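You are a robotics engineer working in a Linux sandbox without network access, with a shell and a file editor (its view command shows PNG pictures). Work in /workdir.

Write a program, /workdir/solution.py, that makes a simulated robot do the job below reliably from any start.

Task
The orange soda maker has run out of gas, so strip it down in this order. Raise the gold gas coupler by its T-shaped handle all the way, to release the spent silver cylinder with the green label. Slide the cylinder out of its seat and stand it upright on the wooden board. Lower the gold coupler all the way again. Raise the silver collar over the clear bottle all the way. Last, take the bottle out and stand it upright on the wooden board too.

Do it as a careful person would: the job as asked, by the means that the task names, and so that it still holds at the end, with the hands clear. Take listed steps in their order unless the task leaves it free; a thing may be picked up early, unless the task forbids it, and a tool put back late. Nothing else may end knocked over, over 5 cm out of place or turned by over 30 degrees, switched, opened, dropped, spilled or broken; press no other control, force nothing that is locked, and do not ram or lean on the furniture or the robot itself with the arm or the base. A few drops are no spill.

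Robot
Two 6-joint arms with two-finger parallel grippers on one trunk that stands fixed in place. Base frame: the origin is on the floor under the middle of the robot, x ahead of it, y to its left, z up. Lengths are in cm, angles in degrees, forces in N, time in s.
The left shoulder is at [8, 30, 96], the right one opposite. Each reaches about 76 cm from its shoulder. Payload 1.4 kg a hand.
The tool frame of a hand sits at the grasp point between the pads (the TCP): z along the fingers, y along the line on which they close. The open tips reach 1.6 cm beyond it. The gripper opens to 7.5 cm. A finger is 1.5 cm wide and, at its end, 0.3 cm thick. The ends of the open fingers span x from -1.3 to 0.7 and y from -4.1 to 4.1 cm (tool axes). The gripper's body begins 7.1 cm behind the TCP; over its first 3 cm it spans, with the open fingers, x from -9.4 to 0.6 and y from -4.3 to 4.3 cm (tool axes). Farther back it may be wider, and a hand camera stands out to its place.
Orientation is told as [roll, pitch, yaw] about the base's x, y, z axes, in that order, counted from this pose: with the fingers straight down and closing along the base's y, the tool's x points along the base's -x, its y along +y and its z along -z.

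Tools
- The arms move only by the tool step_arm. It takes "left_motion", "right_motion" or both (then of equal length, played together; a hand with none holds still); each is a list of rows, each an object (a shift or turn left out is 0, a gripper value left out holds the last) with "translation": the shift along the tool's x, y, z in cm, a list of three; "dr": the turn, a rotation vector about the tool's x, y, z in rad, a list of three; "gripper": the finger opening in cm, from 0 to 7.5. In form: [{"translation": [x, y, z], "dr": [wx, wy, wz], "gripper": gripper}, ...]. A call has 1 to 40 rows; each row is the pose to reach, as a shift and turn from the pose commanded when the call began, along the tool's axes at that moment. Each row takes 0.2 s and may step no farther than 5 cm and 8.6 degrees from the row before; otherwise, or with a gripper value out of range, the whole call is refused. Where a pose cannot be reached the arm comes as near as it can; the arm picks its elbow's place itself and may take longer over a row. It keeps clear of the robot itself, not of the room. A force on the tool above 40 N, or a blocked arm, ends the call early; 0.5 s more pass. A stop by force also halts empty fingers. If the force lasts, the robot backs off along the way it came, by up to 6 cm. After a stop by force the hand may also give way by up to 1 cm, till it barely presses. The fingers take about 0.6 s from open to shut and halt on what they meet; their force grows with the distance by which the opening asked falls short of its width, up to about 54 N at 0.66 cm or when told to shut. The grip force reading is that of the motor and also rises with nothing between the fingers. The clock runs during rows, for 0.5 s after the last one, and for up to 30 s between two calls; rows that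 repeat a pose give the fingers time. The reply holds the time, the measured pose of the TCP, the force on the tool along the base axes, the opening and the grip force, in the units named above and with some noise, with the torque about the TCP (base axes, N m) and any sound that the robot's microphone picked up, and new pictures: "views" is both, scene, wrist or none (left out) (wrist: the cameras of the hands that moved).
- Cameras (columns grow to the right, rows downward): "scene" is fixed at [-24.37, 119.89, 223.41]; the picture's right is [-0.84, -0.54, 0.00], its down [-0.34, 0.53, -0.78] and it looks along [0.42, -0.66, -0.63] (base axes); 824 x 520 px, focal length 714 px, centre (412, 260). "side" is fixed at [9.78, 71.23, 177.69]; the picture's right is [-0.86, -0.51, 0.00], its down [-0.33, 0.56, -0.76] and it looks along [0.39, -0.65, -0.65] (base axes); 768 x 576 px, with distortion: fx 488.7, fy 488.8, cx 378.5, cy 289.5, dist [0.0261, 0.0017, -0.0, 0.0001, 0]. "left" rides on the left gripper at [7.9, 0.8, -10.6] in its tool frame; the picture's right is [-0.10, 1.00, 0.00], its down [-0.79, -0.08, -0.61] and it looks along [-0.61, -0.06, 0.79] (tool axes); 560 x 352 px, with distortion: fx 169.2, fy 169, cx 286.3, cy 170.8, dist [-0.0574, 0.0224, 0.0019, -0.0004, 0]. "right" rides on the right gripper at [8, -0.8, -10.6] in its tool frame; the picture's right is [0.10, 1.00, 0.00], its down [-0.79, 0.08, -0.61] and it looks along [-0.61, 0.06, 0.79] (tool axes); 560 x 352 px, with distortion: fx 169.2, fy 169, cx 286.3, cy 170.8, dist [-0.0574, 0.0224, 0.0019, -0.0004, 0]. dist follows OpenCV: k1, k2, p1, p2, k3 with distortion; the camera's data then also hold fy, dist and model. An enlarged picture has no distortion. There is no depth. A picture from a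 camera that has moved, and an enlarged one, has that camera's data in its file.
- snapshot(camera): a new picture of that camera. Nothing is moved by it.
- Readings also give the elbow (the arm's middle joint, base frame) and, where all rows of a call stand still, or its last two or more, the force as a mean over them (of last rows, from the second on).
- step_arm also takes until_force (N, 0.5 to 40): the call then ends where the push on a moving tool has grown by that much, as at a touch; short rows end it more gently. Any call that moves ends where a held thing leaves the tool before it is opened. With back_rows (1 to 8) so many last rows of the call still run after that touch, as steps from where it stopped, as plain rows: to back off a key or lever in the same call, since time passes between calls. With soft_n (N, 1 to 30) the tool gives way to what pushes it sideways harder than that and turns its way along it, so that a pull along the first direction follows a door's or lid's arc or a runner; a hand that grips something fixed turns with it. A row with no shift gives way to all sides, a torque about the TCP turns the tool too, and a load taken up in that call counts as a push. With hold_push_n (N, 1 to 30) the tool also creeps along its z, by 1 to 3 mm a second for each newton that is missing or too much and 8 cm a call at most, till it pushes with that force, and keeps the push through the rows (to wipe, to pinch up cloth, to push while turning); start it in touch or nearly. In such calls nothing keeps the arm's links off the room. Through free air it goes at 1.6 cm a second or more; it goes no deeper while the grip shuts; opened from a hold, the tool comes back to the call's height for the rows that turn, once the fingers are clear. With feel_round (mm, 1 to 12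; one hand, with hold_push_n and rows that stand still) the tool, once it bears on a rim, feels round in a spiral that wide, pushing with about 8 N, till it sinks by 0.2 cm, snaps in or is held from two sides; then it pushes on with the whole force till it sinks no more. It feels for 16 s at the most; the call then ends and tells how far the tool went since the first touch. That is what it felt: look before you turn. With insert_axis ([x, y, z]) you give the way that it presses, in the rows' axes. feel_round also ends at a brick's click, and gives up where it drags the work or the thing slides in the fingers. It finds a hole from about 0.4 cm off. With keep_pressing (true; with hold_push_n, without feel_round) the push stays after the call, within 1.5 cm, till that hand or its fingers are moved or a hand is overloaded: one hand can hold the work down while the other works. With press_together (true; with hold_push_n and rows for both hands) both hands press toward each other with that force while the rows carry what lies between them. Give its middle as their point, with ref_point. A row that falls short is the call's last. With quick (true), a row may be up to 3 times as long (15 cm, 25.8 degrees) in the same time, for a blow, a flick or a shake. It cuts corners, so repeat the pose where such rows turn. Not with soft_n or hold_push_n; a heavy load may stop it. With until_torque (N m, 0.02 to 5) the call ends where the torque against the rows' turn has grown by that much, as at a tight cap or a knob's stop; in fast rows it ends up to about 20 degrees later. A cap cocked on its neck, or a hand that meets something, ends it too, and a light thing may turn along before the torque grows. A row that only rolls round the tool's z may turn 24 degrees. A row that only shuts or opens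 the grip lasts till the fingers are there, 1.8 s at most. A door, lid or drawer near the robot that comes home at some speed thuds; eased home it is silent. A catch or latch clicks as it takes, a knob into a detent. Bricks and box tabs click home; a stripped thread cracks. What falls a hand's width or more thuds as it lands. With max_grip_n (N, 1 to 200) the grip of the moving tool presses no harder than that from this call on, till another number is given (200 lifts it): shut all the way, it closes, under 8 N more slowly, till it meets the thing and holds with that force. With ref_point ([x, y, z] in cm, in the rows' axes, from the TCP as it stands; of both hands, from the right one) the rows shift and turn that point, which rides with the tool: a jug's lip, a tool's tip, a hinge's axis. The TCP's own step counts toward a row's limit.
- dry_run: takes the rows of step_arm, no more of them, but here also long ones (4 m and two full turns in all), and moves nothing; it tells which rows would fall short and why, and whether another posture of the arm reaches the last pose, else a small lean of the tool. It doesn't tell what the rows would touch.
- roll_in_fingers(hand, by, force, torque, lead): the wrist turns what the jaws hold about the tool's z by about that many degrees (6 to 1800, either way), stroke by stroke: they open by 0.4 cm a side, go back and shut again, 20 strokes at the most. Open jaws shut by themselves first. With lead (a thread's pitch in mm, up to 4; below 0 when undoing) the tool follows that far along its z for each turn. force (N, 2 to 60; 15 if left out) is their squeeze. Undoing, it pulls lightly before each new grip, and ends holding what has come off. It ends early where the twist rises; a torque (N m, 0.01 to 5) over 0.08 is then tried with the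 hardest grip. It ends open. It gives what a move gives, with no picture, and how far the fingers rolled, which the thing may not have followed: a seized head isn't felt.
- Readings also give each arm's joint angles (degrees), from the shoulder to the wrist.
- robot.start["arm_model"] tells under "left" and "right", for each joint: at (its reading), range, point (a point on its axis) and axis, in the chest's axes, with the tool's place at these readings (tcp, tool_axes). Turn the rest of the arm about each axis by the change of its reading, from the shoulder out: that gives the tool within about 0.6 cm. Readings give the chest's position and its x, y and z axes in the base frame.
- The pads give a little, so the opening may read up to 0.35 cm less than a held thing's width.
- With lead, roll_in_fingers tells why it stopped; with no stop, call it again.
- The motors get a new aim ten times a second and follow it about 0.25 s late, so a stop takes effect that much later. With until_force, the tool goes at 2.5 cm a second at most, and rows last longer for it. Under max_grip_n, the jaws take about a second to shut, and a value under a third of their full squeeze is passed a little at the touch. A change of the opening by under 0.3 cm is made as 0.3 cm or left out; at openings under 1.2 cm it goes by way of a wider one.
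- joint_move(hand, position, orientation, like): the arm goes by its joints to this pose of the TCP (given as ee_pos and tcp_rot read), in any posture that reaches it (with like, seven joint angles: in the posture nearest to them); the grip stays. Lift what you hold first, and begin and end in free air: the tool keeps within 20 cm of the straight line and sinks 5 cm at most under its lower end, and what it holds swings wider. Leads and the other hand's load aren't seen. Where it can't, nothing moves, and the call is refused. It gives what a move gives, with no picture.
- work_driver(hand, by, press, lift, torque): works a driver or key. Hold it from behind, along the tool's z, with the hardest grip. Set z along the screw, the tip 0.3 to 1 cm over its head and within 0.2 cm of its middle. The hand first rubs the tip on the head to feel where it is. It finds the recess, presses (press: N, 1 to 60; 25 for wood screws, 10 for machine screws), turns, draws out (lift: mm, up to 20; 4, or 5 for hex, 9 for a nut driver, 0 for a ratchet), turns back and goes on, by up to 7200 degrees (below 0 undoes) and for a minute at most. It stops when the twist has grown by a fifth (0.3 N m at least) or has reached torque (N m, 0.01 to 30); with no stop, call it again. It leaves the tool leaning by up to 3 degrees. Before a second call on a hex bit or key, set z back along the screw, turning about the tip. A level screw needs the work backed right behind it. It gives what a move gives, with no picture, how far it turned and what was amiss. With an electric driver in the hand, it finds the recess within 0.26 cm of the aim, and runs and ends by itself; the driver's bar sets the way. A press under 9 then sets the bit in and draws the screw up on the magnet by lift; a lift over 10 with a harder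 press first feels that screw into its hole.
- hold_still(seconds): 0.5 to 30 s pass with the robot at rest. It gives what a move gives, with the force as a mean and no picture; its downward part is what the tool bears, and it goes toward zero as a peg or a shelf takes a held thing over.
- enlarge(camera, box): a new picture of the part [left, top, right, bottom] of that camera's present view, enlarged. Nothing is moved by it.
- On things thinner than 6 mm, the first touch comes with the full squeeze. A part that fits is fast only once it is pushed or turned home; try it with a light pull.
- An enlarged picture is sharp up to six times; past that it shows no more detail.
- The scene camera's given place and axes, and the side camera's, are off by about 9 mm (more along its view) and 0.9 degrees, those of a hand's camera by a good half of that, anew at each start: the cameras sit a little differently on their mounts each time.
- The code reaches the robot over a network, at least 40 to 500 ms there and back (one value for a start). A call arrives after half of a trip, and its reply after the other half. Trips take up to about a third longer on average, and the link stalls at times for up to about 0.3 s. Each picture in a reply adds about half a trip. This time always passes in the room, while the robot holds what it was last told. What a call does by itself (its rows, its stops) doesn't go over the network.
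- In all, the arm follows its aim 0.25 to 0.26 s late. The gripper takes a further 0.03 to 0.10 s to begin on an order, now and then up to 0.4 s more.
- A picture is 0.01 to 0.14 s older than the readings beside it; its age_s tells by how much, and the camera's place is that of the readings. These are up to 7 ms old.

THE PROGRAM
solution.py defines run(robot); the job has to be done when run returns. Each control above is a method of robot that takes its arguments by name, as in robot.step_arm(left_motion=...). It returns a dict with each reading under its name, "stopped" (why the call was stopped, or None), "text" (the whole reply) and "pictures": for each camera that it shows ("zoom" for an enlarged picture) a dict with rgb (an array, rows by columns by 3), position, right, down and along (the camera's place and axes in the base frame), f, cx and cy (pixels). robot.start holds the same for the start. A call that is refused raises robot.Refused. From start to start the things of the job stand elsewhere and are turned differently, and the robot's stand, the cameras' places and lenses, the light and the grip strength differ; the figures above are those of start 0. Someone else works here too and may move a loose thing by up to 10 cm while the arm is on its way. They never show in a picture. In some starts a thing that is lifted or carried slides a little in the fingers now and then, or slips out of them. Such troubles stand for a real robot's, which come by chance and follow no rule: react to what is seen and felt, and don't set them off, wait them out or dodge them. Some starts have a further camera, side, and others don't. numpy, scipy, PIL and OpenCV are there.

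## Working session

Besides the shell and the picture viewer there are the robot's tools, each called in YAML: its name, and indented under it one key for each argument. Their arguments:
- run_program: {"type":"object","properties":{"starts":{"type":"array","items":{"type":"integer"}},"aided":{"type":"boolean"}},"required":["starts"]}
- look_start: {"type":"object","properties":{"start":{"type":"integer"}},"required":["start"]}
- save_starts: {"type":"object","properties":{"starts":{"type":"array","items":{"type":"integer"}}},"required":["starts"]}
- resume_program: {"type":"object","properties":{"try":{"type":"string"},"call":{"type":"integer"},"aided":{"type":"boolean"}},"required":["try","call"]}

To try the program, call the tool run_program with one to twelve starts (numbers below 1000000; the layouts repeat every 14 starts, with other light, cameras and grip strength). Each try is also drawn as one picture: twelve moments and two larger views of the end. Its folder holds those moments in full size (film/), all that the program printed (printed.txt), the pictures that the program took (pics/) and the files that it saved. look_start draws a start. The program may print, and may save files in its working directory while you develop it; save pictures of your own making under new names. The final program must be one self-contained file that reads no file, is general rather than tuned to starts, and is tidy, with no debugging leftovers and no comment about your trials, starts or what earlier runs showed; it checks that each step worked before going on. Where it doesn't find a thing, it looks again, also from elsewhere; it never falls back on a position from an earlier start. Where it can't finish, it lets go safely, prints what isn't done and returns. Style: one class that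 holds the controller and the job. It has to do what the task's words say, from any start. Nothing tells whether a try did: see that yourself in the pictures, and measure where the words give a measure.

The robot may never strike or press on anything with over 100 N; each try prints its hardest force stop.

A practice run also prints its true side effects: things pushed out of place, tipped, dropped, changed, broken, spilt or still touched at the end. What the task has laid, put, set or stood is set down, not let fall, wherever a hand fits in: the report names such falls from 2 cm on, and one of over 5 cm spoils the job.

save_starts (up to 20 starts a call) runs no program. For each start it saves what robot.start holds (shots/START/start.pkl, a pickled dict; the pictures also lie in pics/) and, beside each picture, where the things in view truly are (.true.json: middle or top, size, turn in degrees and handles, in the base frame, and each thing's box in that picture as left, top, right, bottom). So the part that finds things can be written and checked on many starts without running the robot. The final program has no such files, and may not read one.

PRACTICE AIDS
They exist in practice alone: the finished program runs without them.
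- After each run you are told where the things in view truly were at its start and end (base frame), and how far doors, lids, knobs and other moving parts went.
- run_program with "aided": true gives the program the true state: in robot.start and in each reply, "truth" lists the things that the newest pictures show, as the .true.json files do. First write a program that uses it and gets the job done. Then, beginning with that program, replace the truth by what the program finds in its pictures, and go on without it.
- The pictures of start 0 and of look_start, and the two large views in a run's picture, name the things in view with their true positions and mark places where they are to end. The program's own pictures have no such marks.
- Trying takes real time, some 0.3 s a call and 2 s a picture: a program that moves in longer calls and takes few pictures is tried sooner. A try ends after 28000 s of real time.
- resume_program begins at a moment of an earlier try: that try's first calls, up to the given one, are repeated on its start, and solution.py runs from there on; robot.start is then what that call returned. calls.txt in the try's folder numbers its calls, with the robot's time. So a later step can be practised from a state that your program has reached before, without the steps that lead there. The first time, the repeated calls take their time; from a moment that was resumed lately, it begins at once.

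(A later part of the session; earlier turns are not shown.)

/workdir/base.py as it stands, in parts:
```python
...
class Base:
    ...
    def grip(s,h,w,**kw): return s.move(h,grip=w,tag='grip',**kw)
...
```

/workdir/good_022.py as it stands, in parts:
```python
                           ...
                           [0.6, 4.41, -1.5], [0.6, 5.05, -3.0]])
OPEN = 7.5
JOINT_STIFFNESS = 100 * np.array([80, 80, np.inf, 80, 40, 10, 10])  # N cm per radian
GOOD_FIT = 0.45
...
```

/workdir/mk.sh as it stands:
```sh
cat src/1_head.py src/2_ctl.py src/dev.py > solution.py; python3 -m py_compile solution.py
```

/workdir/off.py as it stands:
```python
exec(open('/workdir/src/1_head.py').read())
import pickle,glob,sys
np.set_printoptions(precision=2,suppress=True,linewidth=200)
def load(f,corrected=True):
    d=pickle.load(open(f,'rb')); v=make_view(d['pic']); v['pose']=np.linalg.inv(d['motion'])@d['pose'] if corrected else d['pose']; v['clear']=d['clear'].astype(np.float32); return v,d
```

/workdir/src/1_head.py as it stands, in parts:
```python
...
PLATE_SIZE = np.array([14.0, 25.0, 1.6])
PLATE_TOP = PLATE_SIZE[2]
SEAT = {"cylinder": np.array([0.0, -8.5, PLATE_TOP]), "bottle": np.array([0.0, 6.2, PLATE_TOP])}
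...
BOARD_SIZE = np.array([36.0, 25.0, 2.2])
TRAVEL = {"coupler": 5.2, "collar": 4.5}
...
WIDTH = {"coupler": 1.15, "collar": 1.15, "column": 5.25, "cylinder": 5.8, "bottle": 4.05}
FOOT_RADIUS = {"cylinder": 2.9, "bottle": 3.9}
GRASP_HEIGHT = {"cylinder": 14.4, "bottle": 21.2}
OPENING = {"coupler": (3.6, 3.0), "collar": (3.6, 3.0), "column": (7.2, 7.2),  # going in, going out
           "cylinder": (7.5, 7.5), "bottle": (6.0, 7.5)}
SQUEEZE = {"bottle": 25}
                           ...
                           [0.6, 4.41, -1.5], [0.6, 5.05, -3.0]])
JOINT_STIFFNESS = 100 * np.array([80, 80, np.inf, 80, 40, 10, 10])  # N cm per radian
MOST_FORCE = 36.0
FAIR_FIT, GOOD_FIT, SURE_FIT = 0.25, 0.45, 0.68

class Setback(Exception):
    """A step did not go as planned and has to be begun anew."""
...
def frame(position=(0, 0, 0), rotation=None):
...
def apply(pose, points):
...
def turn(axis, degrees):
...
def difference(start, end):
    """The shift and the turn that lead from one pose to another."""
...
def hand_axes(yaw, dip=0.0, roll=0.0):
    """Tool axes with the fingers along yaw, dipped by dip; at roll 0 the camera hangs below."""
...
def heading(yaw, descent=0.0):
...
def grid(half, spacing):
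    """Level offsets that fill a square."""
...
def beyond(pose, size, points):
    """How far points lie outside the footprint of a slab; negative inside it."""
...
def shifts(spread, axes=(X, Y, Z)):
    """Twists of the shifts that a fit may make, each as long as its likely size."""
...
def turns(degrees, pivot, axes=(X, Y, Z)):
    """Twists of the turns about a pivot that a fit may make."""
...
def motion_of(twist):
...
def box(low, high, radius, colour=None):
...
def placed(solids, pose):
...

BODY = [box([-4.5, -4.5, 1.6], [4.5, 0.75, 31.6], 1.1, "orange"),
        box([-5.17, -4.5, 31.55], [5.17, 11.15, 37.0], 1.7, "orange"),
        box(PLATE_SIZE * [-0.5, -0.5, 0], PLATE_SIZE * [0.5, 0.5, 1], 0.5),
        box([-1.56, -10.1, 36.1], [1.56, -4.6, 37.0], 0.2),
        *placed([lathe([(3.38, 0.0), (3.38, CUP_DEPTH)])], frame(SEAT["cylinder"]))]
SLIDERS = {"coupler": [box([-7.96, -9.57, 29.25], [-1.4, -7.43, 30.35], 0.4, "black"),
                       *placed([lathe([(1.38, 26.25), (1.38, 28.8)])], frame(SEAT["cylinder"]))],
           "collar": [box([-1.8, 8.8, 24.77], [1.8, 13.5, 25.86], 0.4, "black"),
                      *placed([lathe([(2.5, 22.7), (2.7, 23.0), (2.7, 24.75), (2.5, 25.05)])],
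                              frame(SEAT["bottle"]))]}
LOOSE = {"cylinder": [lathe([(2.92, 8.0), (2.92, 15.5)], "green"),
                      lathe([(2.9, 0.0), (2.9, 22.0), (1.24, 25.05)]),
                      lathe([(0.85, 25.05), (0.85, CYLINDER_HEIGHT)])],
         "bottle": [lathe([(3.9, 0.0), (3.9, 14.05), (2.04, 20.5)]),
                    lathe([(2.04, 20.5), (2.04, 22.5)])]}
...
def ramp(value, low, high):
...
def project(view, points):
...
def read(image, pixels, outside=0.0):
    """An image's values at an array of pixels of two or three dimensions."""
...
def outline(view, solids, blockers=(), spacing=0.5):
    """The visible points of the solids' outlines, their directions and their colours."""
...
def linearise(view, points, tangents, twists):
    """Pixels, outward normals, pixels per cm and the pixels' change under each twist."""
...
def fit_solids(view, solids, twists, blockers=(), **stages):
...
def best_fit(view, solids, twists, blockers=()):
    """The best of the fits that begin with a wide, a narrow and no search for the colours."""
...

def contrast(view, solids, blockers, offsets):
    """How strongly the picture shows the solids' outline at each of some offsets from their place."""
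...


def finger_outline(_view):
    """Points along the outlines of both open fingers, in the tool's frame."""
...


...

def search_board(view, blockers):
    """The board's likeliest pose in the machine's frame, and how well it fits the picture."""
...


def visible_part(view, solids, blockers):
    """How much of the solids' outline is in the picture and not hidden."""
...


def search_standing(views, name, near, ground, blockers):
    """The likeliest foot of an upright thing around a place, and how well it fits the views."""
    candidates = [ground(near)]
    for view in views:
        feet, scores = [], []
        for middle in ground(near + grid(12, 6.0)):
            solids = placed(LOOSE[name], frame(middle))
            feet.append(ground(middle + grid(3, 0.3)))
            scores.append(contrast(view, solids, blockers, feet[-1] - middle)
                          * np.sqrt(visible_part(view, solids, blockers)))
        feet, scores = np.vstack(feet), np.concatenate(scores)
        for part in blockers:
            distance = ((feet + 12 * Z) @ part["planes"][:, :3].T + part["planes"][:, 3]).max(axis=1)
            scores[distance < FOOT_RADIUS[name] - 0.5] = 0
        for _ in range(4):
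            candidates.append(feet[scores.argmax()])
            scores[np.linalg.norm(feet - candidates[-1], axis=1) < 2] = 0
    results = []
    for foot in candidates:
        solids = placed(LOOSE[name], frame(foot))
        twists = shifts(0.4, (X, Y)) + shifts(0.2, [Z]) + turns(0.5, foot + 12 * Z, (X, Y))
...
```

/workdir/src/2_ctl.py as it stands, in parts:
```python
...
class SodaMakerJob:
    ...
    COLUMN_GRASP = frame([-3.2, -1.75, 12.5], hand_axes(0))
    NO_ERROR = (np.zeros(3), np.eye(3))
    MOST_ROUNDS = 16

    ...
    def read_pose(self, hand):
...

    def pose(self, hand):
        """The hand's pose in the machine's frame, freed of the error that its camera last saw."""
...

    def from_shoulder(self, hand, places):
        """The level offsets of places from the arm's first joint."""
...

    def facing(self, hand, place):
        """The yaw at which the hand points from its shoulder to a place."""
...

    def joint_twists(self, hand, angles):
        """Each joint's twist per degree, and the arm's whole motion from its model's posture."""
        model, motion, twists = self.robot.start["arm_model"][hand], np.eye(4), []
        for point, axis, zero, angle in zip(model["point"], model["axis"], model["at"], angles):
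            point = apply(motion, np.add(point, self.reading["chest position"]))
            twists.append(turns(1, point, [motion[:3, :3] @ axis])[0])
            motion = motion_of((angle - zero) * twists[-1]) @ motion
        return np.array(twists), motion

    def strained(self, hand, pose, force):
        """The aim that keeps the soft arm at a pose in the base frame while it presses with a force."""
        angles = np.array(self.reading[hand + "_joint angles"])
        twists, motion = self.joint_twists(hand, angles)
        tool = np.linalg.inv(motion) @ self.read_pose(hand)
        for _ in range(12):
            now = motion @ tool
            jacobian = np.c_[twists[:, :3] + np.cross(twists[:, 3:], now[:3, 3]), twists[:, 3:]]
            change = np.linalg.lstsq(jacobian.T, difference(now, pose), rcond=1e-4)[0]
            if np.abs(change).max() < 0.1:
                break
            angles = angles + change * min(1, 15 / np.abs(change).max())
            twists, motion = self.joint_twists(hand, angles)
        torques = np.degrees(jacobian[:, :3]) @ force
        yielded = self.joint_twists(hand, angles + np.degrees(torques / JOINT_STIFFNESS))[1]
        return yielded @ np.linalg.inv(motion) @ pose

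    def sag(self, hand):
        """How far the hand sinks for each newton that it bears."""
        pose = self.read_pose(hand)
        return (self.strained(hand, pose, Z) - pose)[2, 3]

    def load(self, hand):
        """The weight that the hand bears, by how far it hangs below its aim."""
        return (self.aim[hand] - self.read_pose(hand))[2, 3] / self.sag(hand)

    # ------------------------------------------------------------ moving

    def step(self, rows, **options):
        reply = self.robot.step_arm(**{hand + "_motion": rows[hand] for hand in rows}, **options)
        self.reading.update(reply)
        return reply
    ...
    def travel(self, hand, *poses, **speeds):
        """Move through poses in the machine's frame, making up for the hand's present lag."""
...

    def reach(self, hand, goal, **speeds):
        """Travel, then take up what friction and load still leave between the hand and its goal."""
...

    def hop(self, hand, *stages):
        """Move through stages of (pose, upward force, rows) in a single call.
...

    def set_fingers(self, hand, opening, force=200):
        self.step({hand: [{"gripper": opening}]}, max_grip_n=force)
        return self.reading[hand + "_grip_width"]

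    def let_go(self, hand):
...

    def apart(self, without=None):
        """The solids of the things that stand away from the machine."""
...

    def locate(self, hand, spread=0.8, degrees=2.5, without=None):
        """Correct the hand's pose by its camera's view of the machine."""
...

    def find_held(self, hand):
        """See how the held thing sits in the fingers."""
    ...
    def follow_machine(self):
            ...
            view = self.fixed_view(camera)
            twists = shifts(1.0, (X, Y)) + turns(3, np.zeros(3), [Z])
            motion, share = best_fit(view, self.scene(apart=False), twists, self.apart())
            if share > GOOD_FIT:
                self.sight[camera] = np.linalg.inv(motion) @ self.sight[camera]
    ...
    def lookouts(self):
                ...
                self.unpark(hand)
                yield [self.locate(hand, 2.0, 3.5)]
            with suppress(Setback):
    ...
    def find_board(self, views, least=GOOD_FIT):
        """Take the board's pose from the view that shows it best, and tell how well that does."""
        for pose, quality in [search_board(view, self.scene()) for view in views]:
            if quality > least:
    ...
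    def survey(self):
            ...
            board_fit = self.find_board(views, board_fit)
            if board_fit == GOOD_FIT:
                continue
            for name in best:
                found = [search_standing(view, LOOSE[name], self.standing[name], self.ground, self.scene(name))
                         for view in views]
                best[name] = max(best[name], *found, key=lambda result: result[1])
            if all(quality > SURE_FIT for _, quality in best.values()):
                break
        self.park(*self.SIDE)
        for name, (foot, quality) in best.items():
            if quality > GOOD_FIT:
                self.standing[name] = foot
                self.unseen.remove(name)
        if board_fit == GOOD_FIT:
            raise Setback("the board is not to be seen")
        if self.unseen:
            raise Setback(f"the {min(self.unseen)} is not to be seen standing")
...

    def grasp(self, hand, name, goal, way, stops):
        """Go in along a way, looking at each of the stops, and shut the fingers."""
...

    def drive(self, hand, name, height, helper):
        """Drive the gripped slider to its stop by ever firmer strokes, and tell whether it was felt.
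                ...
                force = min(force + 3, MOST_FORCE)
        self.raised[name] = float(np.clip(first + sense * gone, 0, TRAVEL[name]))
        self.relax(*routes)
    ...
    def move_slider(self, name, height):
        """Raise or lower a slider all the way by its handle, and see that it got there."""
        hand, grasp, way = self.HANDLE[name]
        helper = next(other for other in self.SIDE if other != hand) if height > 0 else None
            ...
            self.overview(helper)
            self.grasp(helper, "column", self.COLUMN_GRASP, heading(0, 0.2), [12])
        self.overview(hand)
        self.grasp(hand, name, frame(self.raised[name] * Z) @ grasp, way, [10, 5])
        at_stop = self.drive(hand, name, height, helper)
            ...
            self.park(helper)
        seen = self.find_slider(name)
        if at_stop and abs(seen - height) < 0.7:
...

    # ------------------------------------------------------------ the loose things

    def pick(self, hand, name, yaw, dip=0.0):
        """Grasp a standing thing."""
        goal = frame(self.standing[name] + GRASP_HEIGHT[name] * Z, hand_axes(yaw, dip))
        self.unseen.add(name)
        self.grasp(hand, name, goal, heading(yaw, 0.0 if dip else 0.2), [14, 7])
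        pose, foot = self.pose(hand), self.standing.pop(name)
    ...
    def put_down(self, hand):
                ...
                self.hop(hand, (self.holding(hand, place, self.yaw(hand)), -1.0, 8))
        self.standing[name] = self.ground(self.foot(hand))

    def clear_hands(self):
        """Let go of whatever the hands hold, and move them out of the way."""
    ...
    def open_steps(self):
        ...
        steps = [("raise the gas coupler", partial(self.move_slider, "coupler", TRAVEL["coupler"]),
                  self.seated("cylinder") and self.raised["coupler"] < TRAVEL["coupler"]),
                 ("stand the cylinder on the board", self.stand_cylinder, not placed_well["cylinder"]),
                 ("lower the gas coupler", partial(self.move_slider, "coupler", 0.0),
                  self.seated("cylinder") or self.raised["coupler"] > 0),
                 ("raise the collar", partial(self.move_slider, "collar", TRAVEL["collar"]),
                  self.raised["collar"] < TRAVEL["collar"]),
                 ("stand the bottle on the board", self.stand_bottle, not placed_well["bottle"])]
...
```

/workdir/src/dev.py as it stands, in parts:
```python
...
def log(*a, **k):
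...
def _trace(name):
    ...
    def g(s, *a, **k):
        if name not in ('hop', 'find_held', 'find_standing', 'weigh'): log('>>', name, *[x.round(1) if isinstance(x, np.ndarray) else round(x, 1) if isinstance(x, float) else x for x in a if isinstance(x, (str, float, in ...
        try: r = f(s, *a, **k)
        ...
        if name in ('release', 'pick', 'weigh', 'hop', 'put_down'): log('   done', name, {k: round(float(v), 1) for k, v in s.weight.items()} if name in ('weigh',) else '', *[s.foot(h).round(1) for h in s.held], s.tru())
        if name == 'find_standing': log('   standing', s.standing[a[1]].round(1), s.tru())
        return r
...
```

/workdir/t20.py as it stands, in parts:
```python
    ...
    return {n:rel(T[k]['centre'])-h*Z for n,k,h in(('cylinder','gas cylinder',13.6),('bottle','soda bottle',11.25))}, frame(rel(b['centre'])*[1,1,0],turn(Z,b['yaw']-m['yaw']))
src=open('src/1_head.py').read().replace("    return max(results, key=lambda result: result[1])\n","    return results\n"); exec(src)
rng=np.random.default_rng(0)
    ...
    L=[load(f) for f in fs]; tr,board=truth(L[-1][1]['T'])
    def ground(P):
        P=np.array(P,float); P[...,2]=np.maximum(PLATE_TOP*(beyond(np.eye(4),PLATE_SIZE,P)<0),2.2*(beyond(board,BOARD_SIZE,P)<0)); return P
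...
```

```bash
cd /workdir && python3 - <<'E'
s=open('src/1_head.py').read()
a=s.index('def contrast('); b=s.index('def finger_outline')
s=s[:a]+'''def edge_maps(view):
    """For each of twelve directions, a map of where the picture changes just along it."""
    if "edges" not in view:
        across, down = (cv2.Sobel(view["log"], cv2.CV_32F, *order) / 4 for order in ((1, 0), (0, 1)))
        steps = [np.linalg.norm(float(np.cos(angle)) * across + float(np.sin(angle)) * down, axis=2)
                 for angle in np.radians(np.arange(0, 180, 15))]
        view["edges"] = np.array([cv2.dilate(ramp(steps[k] - 3 * steps[k - 6], 0.02, 0.08), np.ones((3, 3)))
                                  for k in range(12)])
    return view["edges"]


def evidence(view, solids, blockers, offsets):
    """How well the picture shows the solids' outline at some offsets from their place, and how much of it."""
    points, tangents, colours = outline(view, solids, blockers)
    if len(points) < 12:
        return np.zeros(len(offsets)), 0.0
    normals = linearise(view, points, tangents, [])[1]
    direction = np.round(np.degrees(np.arctan2(normals[:, 1], normals[:, 0])) / 15).astype(int) % 12
    pixels = project(view, (offsets[:, None] + points).reshape(-1, 3)).reshape(len(offsets), -1, 2)
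    columns, rows = np.moveaxis(np.clip(pixels + 0.5, 0, np.array(view["clear"].shape[::-1]) - 1).astype(int), 2, 0)
    score = edge_maps(view)[direction, rows, columns]
    inside, outside = (pixels + side * 2.5 * normals for side in (-1, 1))
    score -= (colours == "green") * 0.6 * (1 - read(view["green"], inside))
    score -= (colours == "black") * 0.6 * (read(view["log"], inside) > read(view["log"], outside)).mean(axis=2)
    whole = sum(np.ptp(part["points"], axis=0).sum() for part in solids)
    return (score * read(view["clear"], pixels)).mean(axis=1), min(1.0, 0.5 * len(points) / whole)


'''+s[b:]
a=s.index('def visible_part')
s=s[:a]+'''def search_standing(views, name, near, ground, blockers):
    """The likeliest foot of an upright thing around a place, and how well the views show it there."""
    feet = ground(near + grid(14.85, 0.3)).reshape(100, 100, 3)
    shown, in_view = np.zeros((100, 100)), np.full((100, 100), 0.2)
    for view in views:
        score, part = np.zeros((2, 100, 100))
        for tile in [np.s_[i:i + 20, j:j + 20] for i in range(0, 100, 20) for j in range(0, 100, 20)]:
            middle = feet[tile][10, 10]
            scores, part[tile] = evidence(view, placed(LOOSE[name], frame(middle)), blockers,
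                                          feet[tile].reshape(-1, 3) - middle)
            score[tile] = scores.reshape(20, 20)
        shown += part * (score + cv2.dilate(score, np.ones((3, 3)))) / 2
        in_view += part
    quality = shown / in_view
    for blocker in blockers:
        distance = ((feet + 12 * Z) @ blocker["planes"][:, :3].T + blocker["planes"][:, 3]).max(axis=2)
        quality[distance < FOOT_RADIUS[name] - 0.5] = 0
    best = np.argmax(quality - 0.005 * np.linalg.norm(feet - near, axis=2))
    return feet.reshape(-1, 3)[best], quality.ravel()[best]
'''
s=s.replace('''BODY = [box([-4.5, -4.5, 1.6], [4.5, 0.75, 31.6], 1.1, "orange"),
        box([-5.17, -4.5, 31.55], [5.17, 11.15, 37.0], 1.7, "orange"),
        box(PLATE_SIZE * [-0.5, -0.5, 0], PLATE_SIZE * [0.5, 0.5, 1], 0.5),
''','''PLATE = box(PLATE_SIZE * [-0.5, -0.5, 0], PLATE_SIZE * [0.5, 0.5, 1], 0.5)
BODY = [box([-4.5, -4.5, 1.6], [4.5, 0.75, 31.6], 1.1, "orange"),
        box([-5.17, -4.5, 31.55], [5.17, 11.15, 37.0], 1.7, "orange"),
''')
s=s.replace('''OPENING = {''','''# Where a hand stops to look on its way in: the distance left, and how far it dips for that.
STOPS = {"coupler": ((10, 0), (5, 0)), "collar": ((10, 0), (5, 0)), "column": ((12, 20), (5, 0)),
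         "cylinder": ((14, 20), (7, 0)), "bottle": ((13, 0), (6.5, 0))}
OPENING = {''')
s=s.replace('JOINT_STIFFNESS =','JOINT_ERROR = np.array([0.7, 1.5, 0.0, 1.8, 1.8, 1.3, 3.5])  # degrees by which a reading may be off\nJOINT_STIFFNESS =')
s=s.replace('FAIR_FIT, GOOD_FIT, SURE_FIT = 0.25, 0.45, 0.68','FAIR_FIT, GOOD_FIT = 0.25, 0.45\nLIKELY, SURE = 0.55, 0.66')
open('src/1_head.py','w').write(s)

c=open('src/2_ctl.py').read()
def rep(a,b,n=1):
    global c
    assert c.count(a)>=1,a
    c=c.replace(a,b)
def between(a,b,new):
    global c
    i=c.index(a); j=c.index(b,i); c=c[:i]+new+c[j:]
rep('NO_ERROR = (np.zeros(3), np.eye(3))','NO_ERROR = np.zeros(10)  # of the seven joints\' readings, and of the machine\'s place')
between('    def pose(self, hand):','    def from_shoulder','''    def joint_twists(self, hand, angles):
        """Each joint's twist per degree, and the arm's whole motion from its model's posture."""
        model, motion, twists = self.robot.start["arm_model"][hand], np.eye(4), []
        for point, axis, zero, angle in zip(model["point"], model["axis"], model["at"], angles):
            point = apply(motion, np.add(point, self.reading["chest position"]))
            twists.append(turns(1, point, [motion[:3, :3] @ axis])[0])
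            motion = motion_of((angle - zero) * twists[-1]) @ motion
        return np.array(twists), motion

    def posture(self, hand, pose):
        """The joint angles for a pose in the base frame, and how each joint moves the tool there."""
        angles = np.array(self.reading[hand + "_joint angles"])
        twists, motion = self.joint_twists(hand, angles)
        tool = np.linalg.inv(motion) @ self.read_pose(hand)
        for _ in range(12):
            now = motion @ tool
            jacobian = np.c_[twists[:, :3] + np.cross(twists[:, 3:], now[:3, 3]), twists[:, 3:]]
            change = np.linalg.lstsq(jacobian.T, difference(now, pose), rcond=1e-4)[0]
            if np.abs(change).max() < 0.1:
                break
            angles = angles + change * min(1, 15 / np.abs(change).max())
            twists, motion = self.joint_twists(hand, angles)
        return angles, jacobian

    def bend(self, hand, angles, change):
        """The tool's motion when the joints turn on from some angles."""
        return self.joint_twists(hand, angles + change)[1] @ np.linalg.inv(self.joint_twists(hand, angles)[1])

    def pose(self, hand):
        """The hand's pose in the machine's frame, freed of the errors that its camera has seen."""
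        error = self.error[hand]
        true = self.bend(hand, self.reading[hand + "_joint angles"], error[:7]) @ self.read_pose(hand)
        return np.linalg.inv(self.machine) @ frame(error[7:]) @ true

    def told_pose(self, hand, pose):
        """What the hand's readings will be at a pose in the machine's frame."""
        error = self.error[hand]
        true = frame(-error[7:]) @ self.machine @ pose
        return self.bend(hand, self.posture(hand, true)[0], -error[:7]) @ true

    def correct(self, hand, true_pose):
        """Lay the gap between the hand's believed and true pose to its likeliest causes."""
        sizes = np.r_[JOINT_ERROR, 1.2, 1.2, 1.2]
        effects = sizes[:, None] * np.vstack([self.posture(hand, self.read_pose(hand))[1], shifts(1)])
        for _ in range(3):
            gap = difference(self.machine @ self.pose(hand), self.machine @ true_pose)
            spread = effects.T @ effects + np.diag([0.1, 0.1, 0.1, 0.005, 0.005, 0.005]) ** 2
            self.error[hand] = self.error[hand] + sizes * (effects @ np.linalg.solve(spread, gap))

''')
i=c.index('    def joint_twists', c.index('    def facing')); j=c.index('    def sag(')
c=c[:i]+'''    def strained(self, hand, pose, force):
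        """The aim that keeps the soft arm at a pose in the base frame while it presses with a force."""
        angles, jacobian = self.posture(hand, pose)
        torques = np.degrees(jacobian[:, :3]) @ force
        return self.bend(hand, angles, np.degrees(torques / JOINT_STIFFNESS)) @ pose

'''+c[j:]
between('    def reach(','    def hop(','''    def reach(self, hand, goal, slack=np.inf, **speeds):
        """Travel, then take up what friction and load still leave between the hand and its goal."""
        for _ in range(4):
            self.travel(hand, goal, **speeds)
            miss = difference(self.pose(hand), goal)
            distance = np.linalg.norm(miss[:3])
            if distance > slack:
                raise Setback(f"something holds the {hand} hand back")
            if distance < 0.2 and np.linalg.norm(miss[3:]) < np.radians(1.2):
                break
            slack, speeds = min(slack, max(1.0, distance)), {"pace": 1.0}

''')
between('    def apart(','    def ground(','''    def position(self, name):
        """How far a slider, a loose thing or the column is from where its model has it."""
        return self.standing.get(name, self.raised.get(name, 0.0) * Z)

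    def scene(self, without=None):
        """The solids that may hide something; the clear bottle hides nothing."""
        solids = list(BODY)
        for name, model in {**SLIDERS, "cylinder": LOOSE["cylinder"]}.items():
            if name != without and name in {**self.raised, **self.standing}:
                solids += placed(model, frame(self.position(name)))
        return solids

    def fit_machine(self, view, twists):
        """Fit the machine, with those of its parts whose place is sure, to a view."""
        solids, blockers = [PLATE, *BODY], []
        for name, height in self.raised.items():
            if height in (0, TRAVEL[name]):
                solids += placed(SLIDERS[name], frame(height * Z))
        if self.seated("cylinder"):
            solids += placed(LOOSE["cylinder"], frame(SEAT["cylinder"]))
        elif "cylinder" in self.standing:
            blockers = placed(LOOSE["cylinder"], frame(self.standing["cylinder"]))
        return best_fit(view, solids, twists, blockers)

''')
between('    def locate(','    def find_held','''    def locate(self, hand, doubt):
        """Correct the hand's pose by its camera's view of the machine."""
        view, pose = self.hand_view(hand), self.pose(hand)
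        motion, share = self.fit_machine(view, shifts(0.8 * doubt) + turns(1.8 * doubt, pose[:3, 3]))
        if share < GOOD_FIT:
            raise Setback(f"the {hand} hand's camera does not see the machine where it was")
        self.correct(hand, np.linalg.inv(motion) @ pose)
        return dict(view, pose=np.linalg.inv(motion) @ view["pose"])

    def overview(self, hand):
        """Take the hand's bearings from a place where its camera sees the whole machine."""
        side = self.SIDE[hand]
        self.travel(hand, frame([-21, 17 * side - 2, 20], hand_axes(-28 * side, 25)))
        self.set_fingers(hand, OPEN)
        self.bearings[hand] = self.NO_ERROR
        view = self.locate(hand, 2.0)
        self.bearings[hand] = self.error[hand]
        return view

    def find_slider(self, view, name):
        """How far a view shows a slider to be raised."""
        others = self.scene(name)
        guess = max(np.linspace(0, TRAVEL[name], 25), key=lambda height: evidence(
            view, placed(SLIDERS[name], frame(height * Z)), others, grid(0.15, 0.15))[0].mean())
        motion, _ = fit_solids(view, placed(SLIDERS[name], frame(guess * Z)),
                               shifts(0.3, [Z]) + shifts(0.15, (X, Y)), others, bands=())
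        return guess + motion[2, 3]

    def find_cylinder(self, hand, doubt):
        """See from close by where the cylinder stands, and by it how high and how level the hand is."""
        view, pose, foot = self.hand_view(hand), self.pose(hand), self.standing["cylinder"]
        others, offsets = self.scene("cylinder"), grid(3 * doubt, 0.25)
        scores, _ = evidence(view, placed(LOOSE["cylinder"], frame(foot)), others, offsets)
        foot = foot + offsets[np.argmax(scores - 0.02 * np.linalg.norm(offsets, axis=1))]
        twists = shifts(0.8, (X, Y)) + shifts(0.6 * doubt, [Z]) + turns(2 * doubt, pose[:3, 3], (X, Y))
        motion, share = best_fit(view, placed(LOOSE["cylinder"], frame(foot)), twists, others)
        if share < GOOD_FIT:
            raise Setback("the cylinder does not stand where it was")
        true = np.linalg.inv(motion) @ pose
        shift = (pose - true)[:3, 3] * [1, 1, 0]
        self.correct(hand, frame(shift) @ true)
        self.standing["cylinder"] = foot + shift

    def look_at(self, hand, name, doubt):
        """See just how the hand lies to what it is about to grasp."""
        if name == "cylinder" and not self.seated(name):
            self.find_cylinder(hand, doubt)
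            return
        view = self.locate(hand, doubt)
        if name == "bottle":
            foot, across = self.standing[name], self.pose(hand)[:3, 1] * [1, 1, 0]
            motion, share = fit_solids(view, placed(LOOSE[name], frame(foot)), shifts(0.5, [across]),
                                       self.scene(), bands=())
            if share < FAIR_FIT:
                raise Setback("the bottle does not stand where it was")
            self.standing[name] = apply(motion, foot)
        elif name in self.raised and self.raised[name] not in (0, TRAVEL[name]):
            self.raised[name] = self.find_slider(view, name)

''')
rep('''            twists = shifts(1.0, (X, Y)) + turns(3, np.zeros(3), [Z])
            motion, share = best_fit(view, self.scene(apart=False), twists, self.apart())
''','''            motion, share = self.fit_machine(view, shifts(1.0, (X, Y)) + turns(3, np.zeros(3), [Z]))
''')
rep('yield [self.locate(hand, 2.0, 3.5)]','self.set_fingers(hand, OPEN)\n                yield [self.locate(hand, 2.0)]')
rep('search_board(view, self.scene())','search_board(view, self.scene())')
between('            if board_fit == GOOD_FIT:\n                continue','        if board_fit == GOOD_FIT:\n            raise','''            if board_fit == GOOD_FIT:
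                continue
            for name, (foot, quality) in best.items():
                if quality < SURE:
                    found = search_standing(views, name, self.standing[name], self.ground, self.scene(name))
                    best[name] = found if found[1] > quality else (foot, quality)
            if all(quality >= SURE for _, quality in best.values()):
                break
        self.park(*self.SIDE)
        for name, (foot, quality) in best.items():
            if quality > LIKELY:
                self.standing[name] = foot
                self.unseen.remove(name)
        if self.seated("cylinder"):
            self.standing["cylinder"] = SEAT["cylinder"]
''')
between('    def grasp(','    def drive(','''    def grasp(self, hand, name, grip, way):
        """Go in along a way, stopping to look, and shut the fingers with a grip told from the thing."""
        self.set_fingers(hand, OPENING[name][0])
        for (distance, dip), doubt in zip(STOPS[name], (1.0, 0.4)):
            self.reach(hand, frame(self.position(name) - distance * way) @ grip @ frame(rotation=turn(Y, dip)))
            self.look_at(hand, name, doubt)
        goal = frame(self.position(name)) @ grip
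        self.way_out[hand] = (OPENING[name][1], grip[:3, :3].T @ way * -11)
        self.reach(hand, frame(-4.2 * way) @ goal, pace=2.0)
        self.reach(hand, goal, slack=1.1, pace=1.0)
        if abs(self.set_fingers(hand, 0, SQUEEZE.get(name, 200)) - WIDTH[name]) > 0.5:
            raise Setback(f"the fingers missed the {name}")

''')
rep("self.raised[name] = float(np.clip(first + sense * gone, 0, TRAVEL[name]))","self.raised[name] = first + sense * gone")
rep('heading(0, 0.2), [12])','heading(0, 0.15))')
rep('''self.grasp(hand, name, frame(self.raised[name] * Z) @ grasp, way, [10, 5])''','self.grasp(hand, name, grip, way)')
rep('hand, grasp, way = self.HANDLE','hand, grip, way = self.HANDLE')
between('        seen = self.find_slider(name)','    # ------------------------------------------------------------ the loose','''        if not at_stop or abs(self.find_slider(self.overview(hand), name) - height) > 0.7:
            raise Setback(f"the {name} stopped short")
        self.raised[name] = height

''')
rep('''        goal = frame(self.standing[name] + GRASP_HEIGHT[name] * Z, hand_axes(yaw, dip))
''','')
rep('self.grasp(hand, name, goal, heading(yaw, 0.0 if dip else 0.2), [14, 7])','self.grasp(hand, name, frame(GRASP_HEIGHT[name] * Z, hand_axes(yaw, dip)), heading(yaw, 0.12))')
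rep('''        self.standing[name] = self.ground(self.foot(hand))

    def clear''','''        self.standing[name] = self.ground(self.pose(hand)[:3, 3])

    def clear''')
rep('''self.raised["coupler"] < TRAVEL["coupler"])''','''self.raised["coupler"] != TRAVEL["coupler"])''')
rep('''self.raised["coupler"] > 0)''','''self.raised["coupler"] != 0)''')
rep('''self.raised["collar"] < TRAVEL["collar"])''','''self.raised["collar"] != TRAVEL["collar"])''')
rep('''    def set_fingers(self, hand, opening, force=200):
        self.step({hand: [{"gripper": opening}]}, max_grip_n=force)
''','''    def set_fingers(self, hand, opening, force=200):
        if abs(self.reading[hand + "_grip_width"] - opening) > 0.1:
            self.step({hand: [{"gripper": opening}]}, max_grip_n=force)
''')
open('src/2_ctl.py','w').write(c)
h=open('src/1_head.py').read().replace('JOINT_ERROR =','OPEN = 7.5\nJOINT_ERROR =',1); open('src/1_head.py','w').write(h)

d=open('src/dev.py').read()
i=d.index('def search_standing'); j=d.index('def search_board')
d=d[:i]+'''def search_standing(views, n, near, ground, blockers):
    t = time.process_time(); foot, q = _search_standing(views, n, near, ground, blockers); s = JOB[0]
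    for view in views: name = dump('thing', view, name=n, near=near, board=s.board, blockers=blockers, foot=foot, q=q, true=s.true_foot(n))
    log('   %s %s at' % (name, n), foot.round(1), 'q%.2f' % q, 'true', s.true_foot(n), '%.1fs' % (time.process_time() - t))
    return foot, q
'''+d[j:]
d=d.replace("if name == 'find_standing': log('   standing', s.standing[a[1]].round(1), s.tru())","if name == 'look_at' and a[1] != 'column': log('   target', s.position(a[1]).round(1), 'err', s.error[a[0]].round(1))").replace("'find_standing'","'look_at'")
open('src/dev.py','w').write(d)
E
sh mk.sh; grep -n "contrast\|apart" src/1_head.py src/2_ctl.py
cat > t23.py <<'E'
exec(open('t20.py').read().split("src=open")[0])
for run in sys.argv[1:]:
  last={}
  for call,fs in groups(run):
    L=[load(f) for f in fs]; tr,board=truth(L[-1][1]['T'])
    def ground(P):
        P=np.array(P,float); P[...,2]=np.maximum(PLATE_TOP*(beyond(np.eye(4),PLATE_SIZE,P)<0),2.2*(beyond(board,BOARD_SIZE,P)<0)); return P
    for n in tr:
        if n in last and np.linalg.norm(last[n]-tr[n])<(1.5 if n=='bottle' else 6): continue
        last[n]=tr[n]; bl=BODY+(placed(LOOSE['cylinder'],frame(tr['cylinder'])) if n=='bottle' else []); out=[]; t=time.time()
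        for vs in [[v for v,_ in L]]+[[v] for v,_ in L]*(len(L)>1):
            p,q=search_standing(vs,n,tr[n]+[3.1,-2.2,0],ground,bl)
            p2,q2=search_standing(vs,n,tr[n]+[3.1,-2.2,0],ground,bl+[dict(box(tr[n]+[-.01,-.01,11.99],tr[n]+[.01,.01,12.01],.005))])
            out.append('%.2f(%.1f) else %.2f(%.0f)'%(q,np.linalg.norm((p-tr[n])[:2]),q2,np.linalg.norm((p2-tr[n])[:2])))
        print(run[5:],call,n[:3],tr[n][:2].round().astype(int),' | '.join(out),'%.1fs'%((time.time()-t)/6))
E
python3 t23.py runs/024_start3 runs/024_start9
```

```text
src/2_ctl.py:356:        """Take a new pose for the machine; what stands apart from it stays where it is."""
024_start3 4 cyl [ 0 -8] 0.45(1.8) else 0.32(9) | 0.29(1.8) else 0.22(5) | 0.50(1.2) else 0.45(16) 0.3s
024_start3 4 bot [0 6] 0.70(0.3) else 0.50(5) | 0.46(5.5) else 0.46(5) | 0.70(0.3) else 0.56(5) 0.2s
024_start3 117 cyl [-12   7] 0.66(0.3) else 0.40(8) | 0.48(0.3) else 0.39(4) | 0.75(0.4) else 0.50(3) 0.3s
024_start3 192 cyl [ 0 40] 0.70(0.4) else 0.25(4) | 0.58(0.7) else 0.34(3) | 0.71(0.4) else 0.46(5) 0.4s
024_start3 314 bot [-10  29] 0.88(0.3) else 0.47(14) | 0.79(0.3) else 0.46(14) | 0.83(0.3) else 0.52(4) 0.3s
024_start9 4 cyl [ 0 -8] 0.61(0.4) else 0.46(3) | 0.38(1.6) else 0.38(12) | 0.61(0.4) else 0.46(3) 0.3s
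024_start9 4 bot [0 6] 0.79(0.3) else 0.56(4) | 0.71(0.3) else 0.54(4) | 0.74(0.6) else 0.65(4) 0.3s
024_start9 97 cyl [-12   7] 0.83(0.1) else 0.48(3) | 0.77(0.6) else 0.56(5) | 0.74(0.1) else 0.50(3) 0.4s
024_start9 122 cyl [ 6 39] 0.76(0.3) else 0.34(4) | 0.70(0.9) else 0.48(3) | 0.74(0.3) else 0.50(4) 0.4s
024_start9 376 cyl [-1 43] 0.77(0.4) else 0.34(4) | 0.72(0.6) else 0.49(3) | 0.73(0.3) else 0.48(4) 0.4s
024_start9 515 bot [-3 24] 0.87(0.4) else 0.49(3) | 0.81(0.6) else 0.53(5) | 0.80(0.4) else 0.55(4) 0.3s
```

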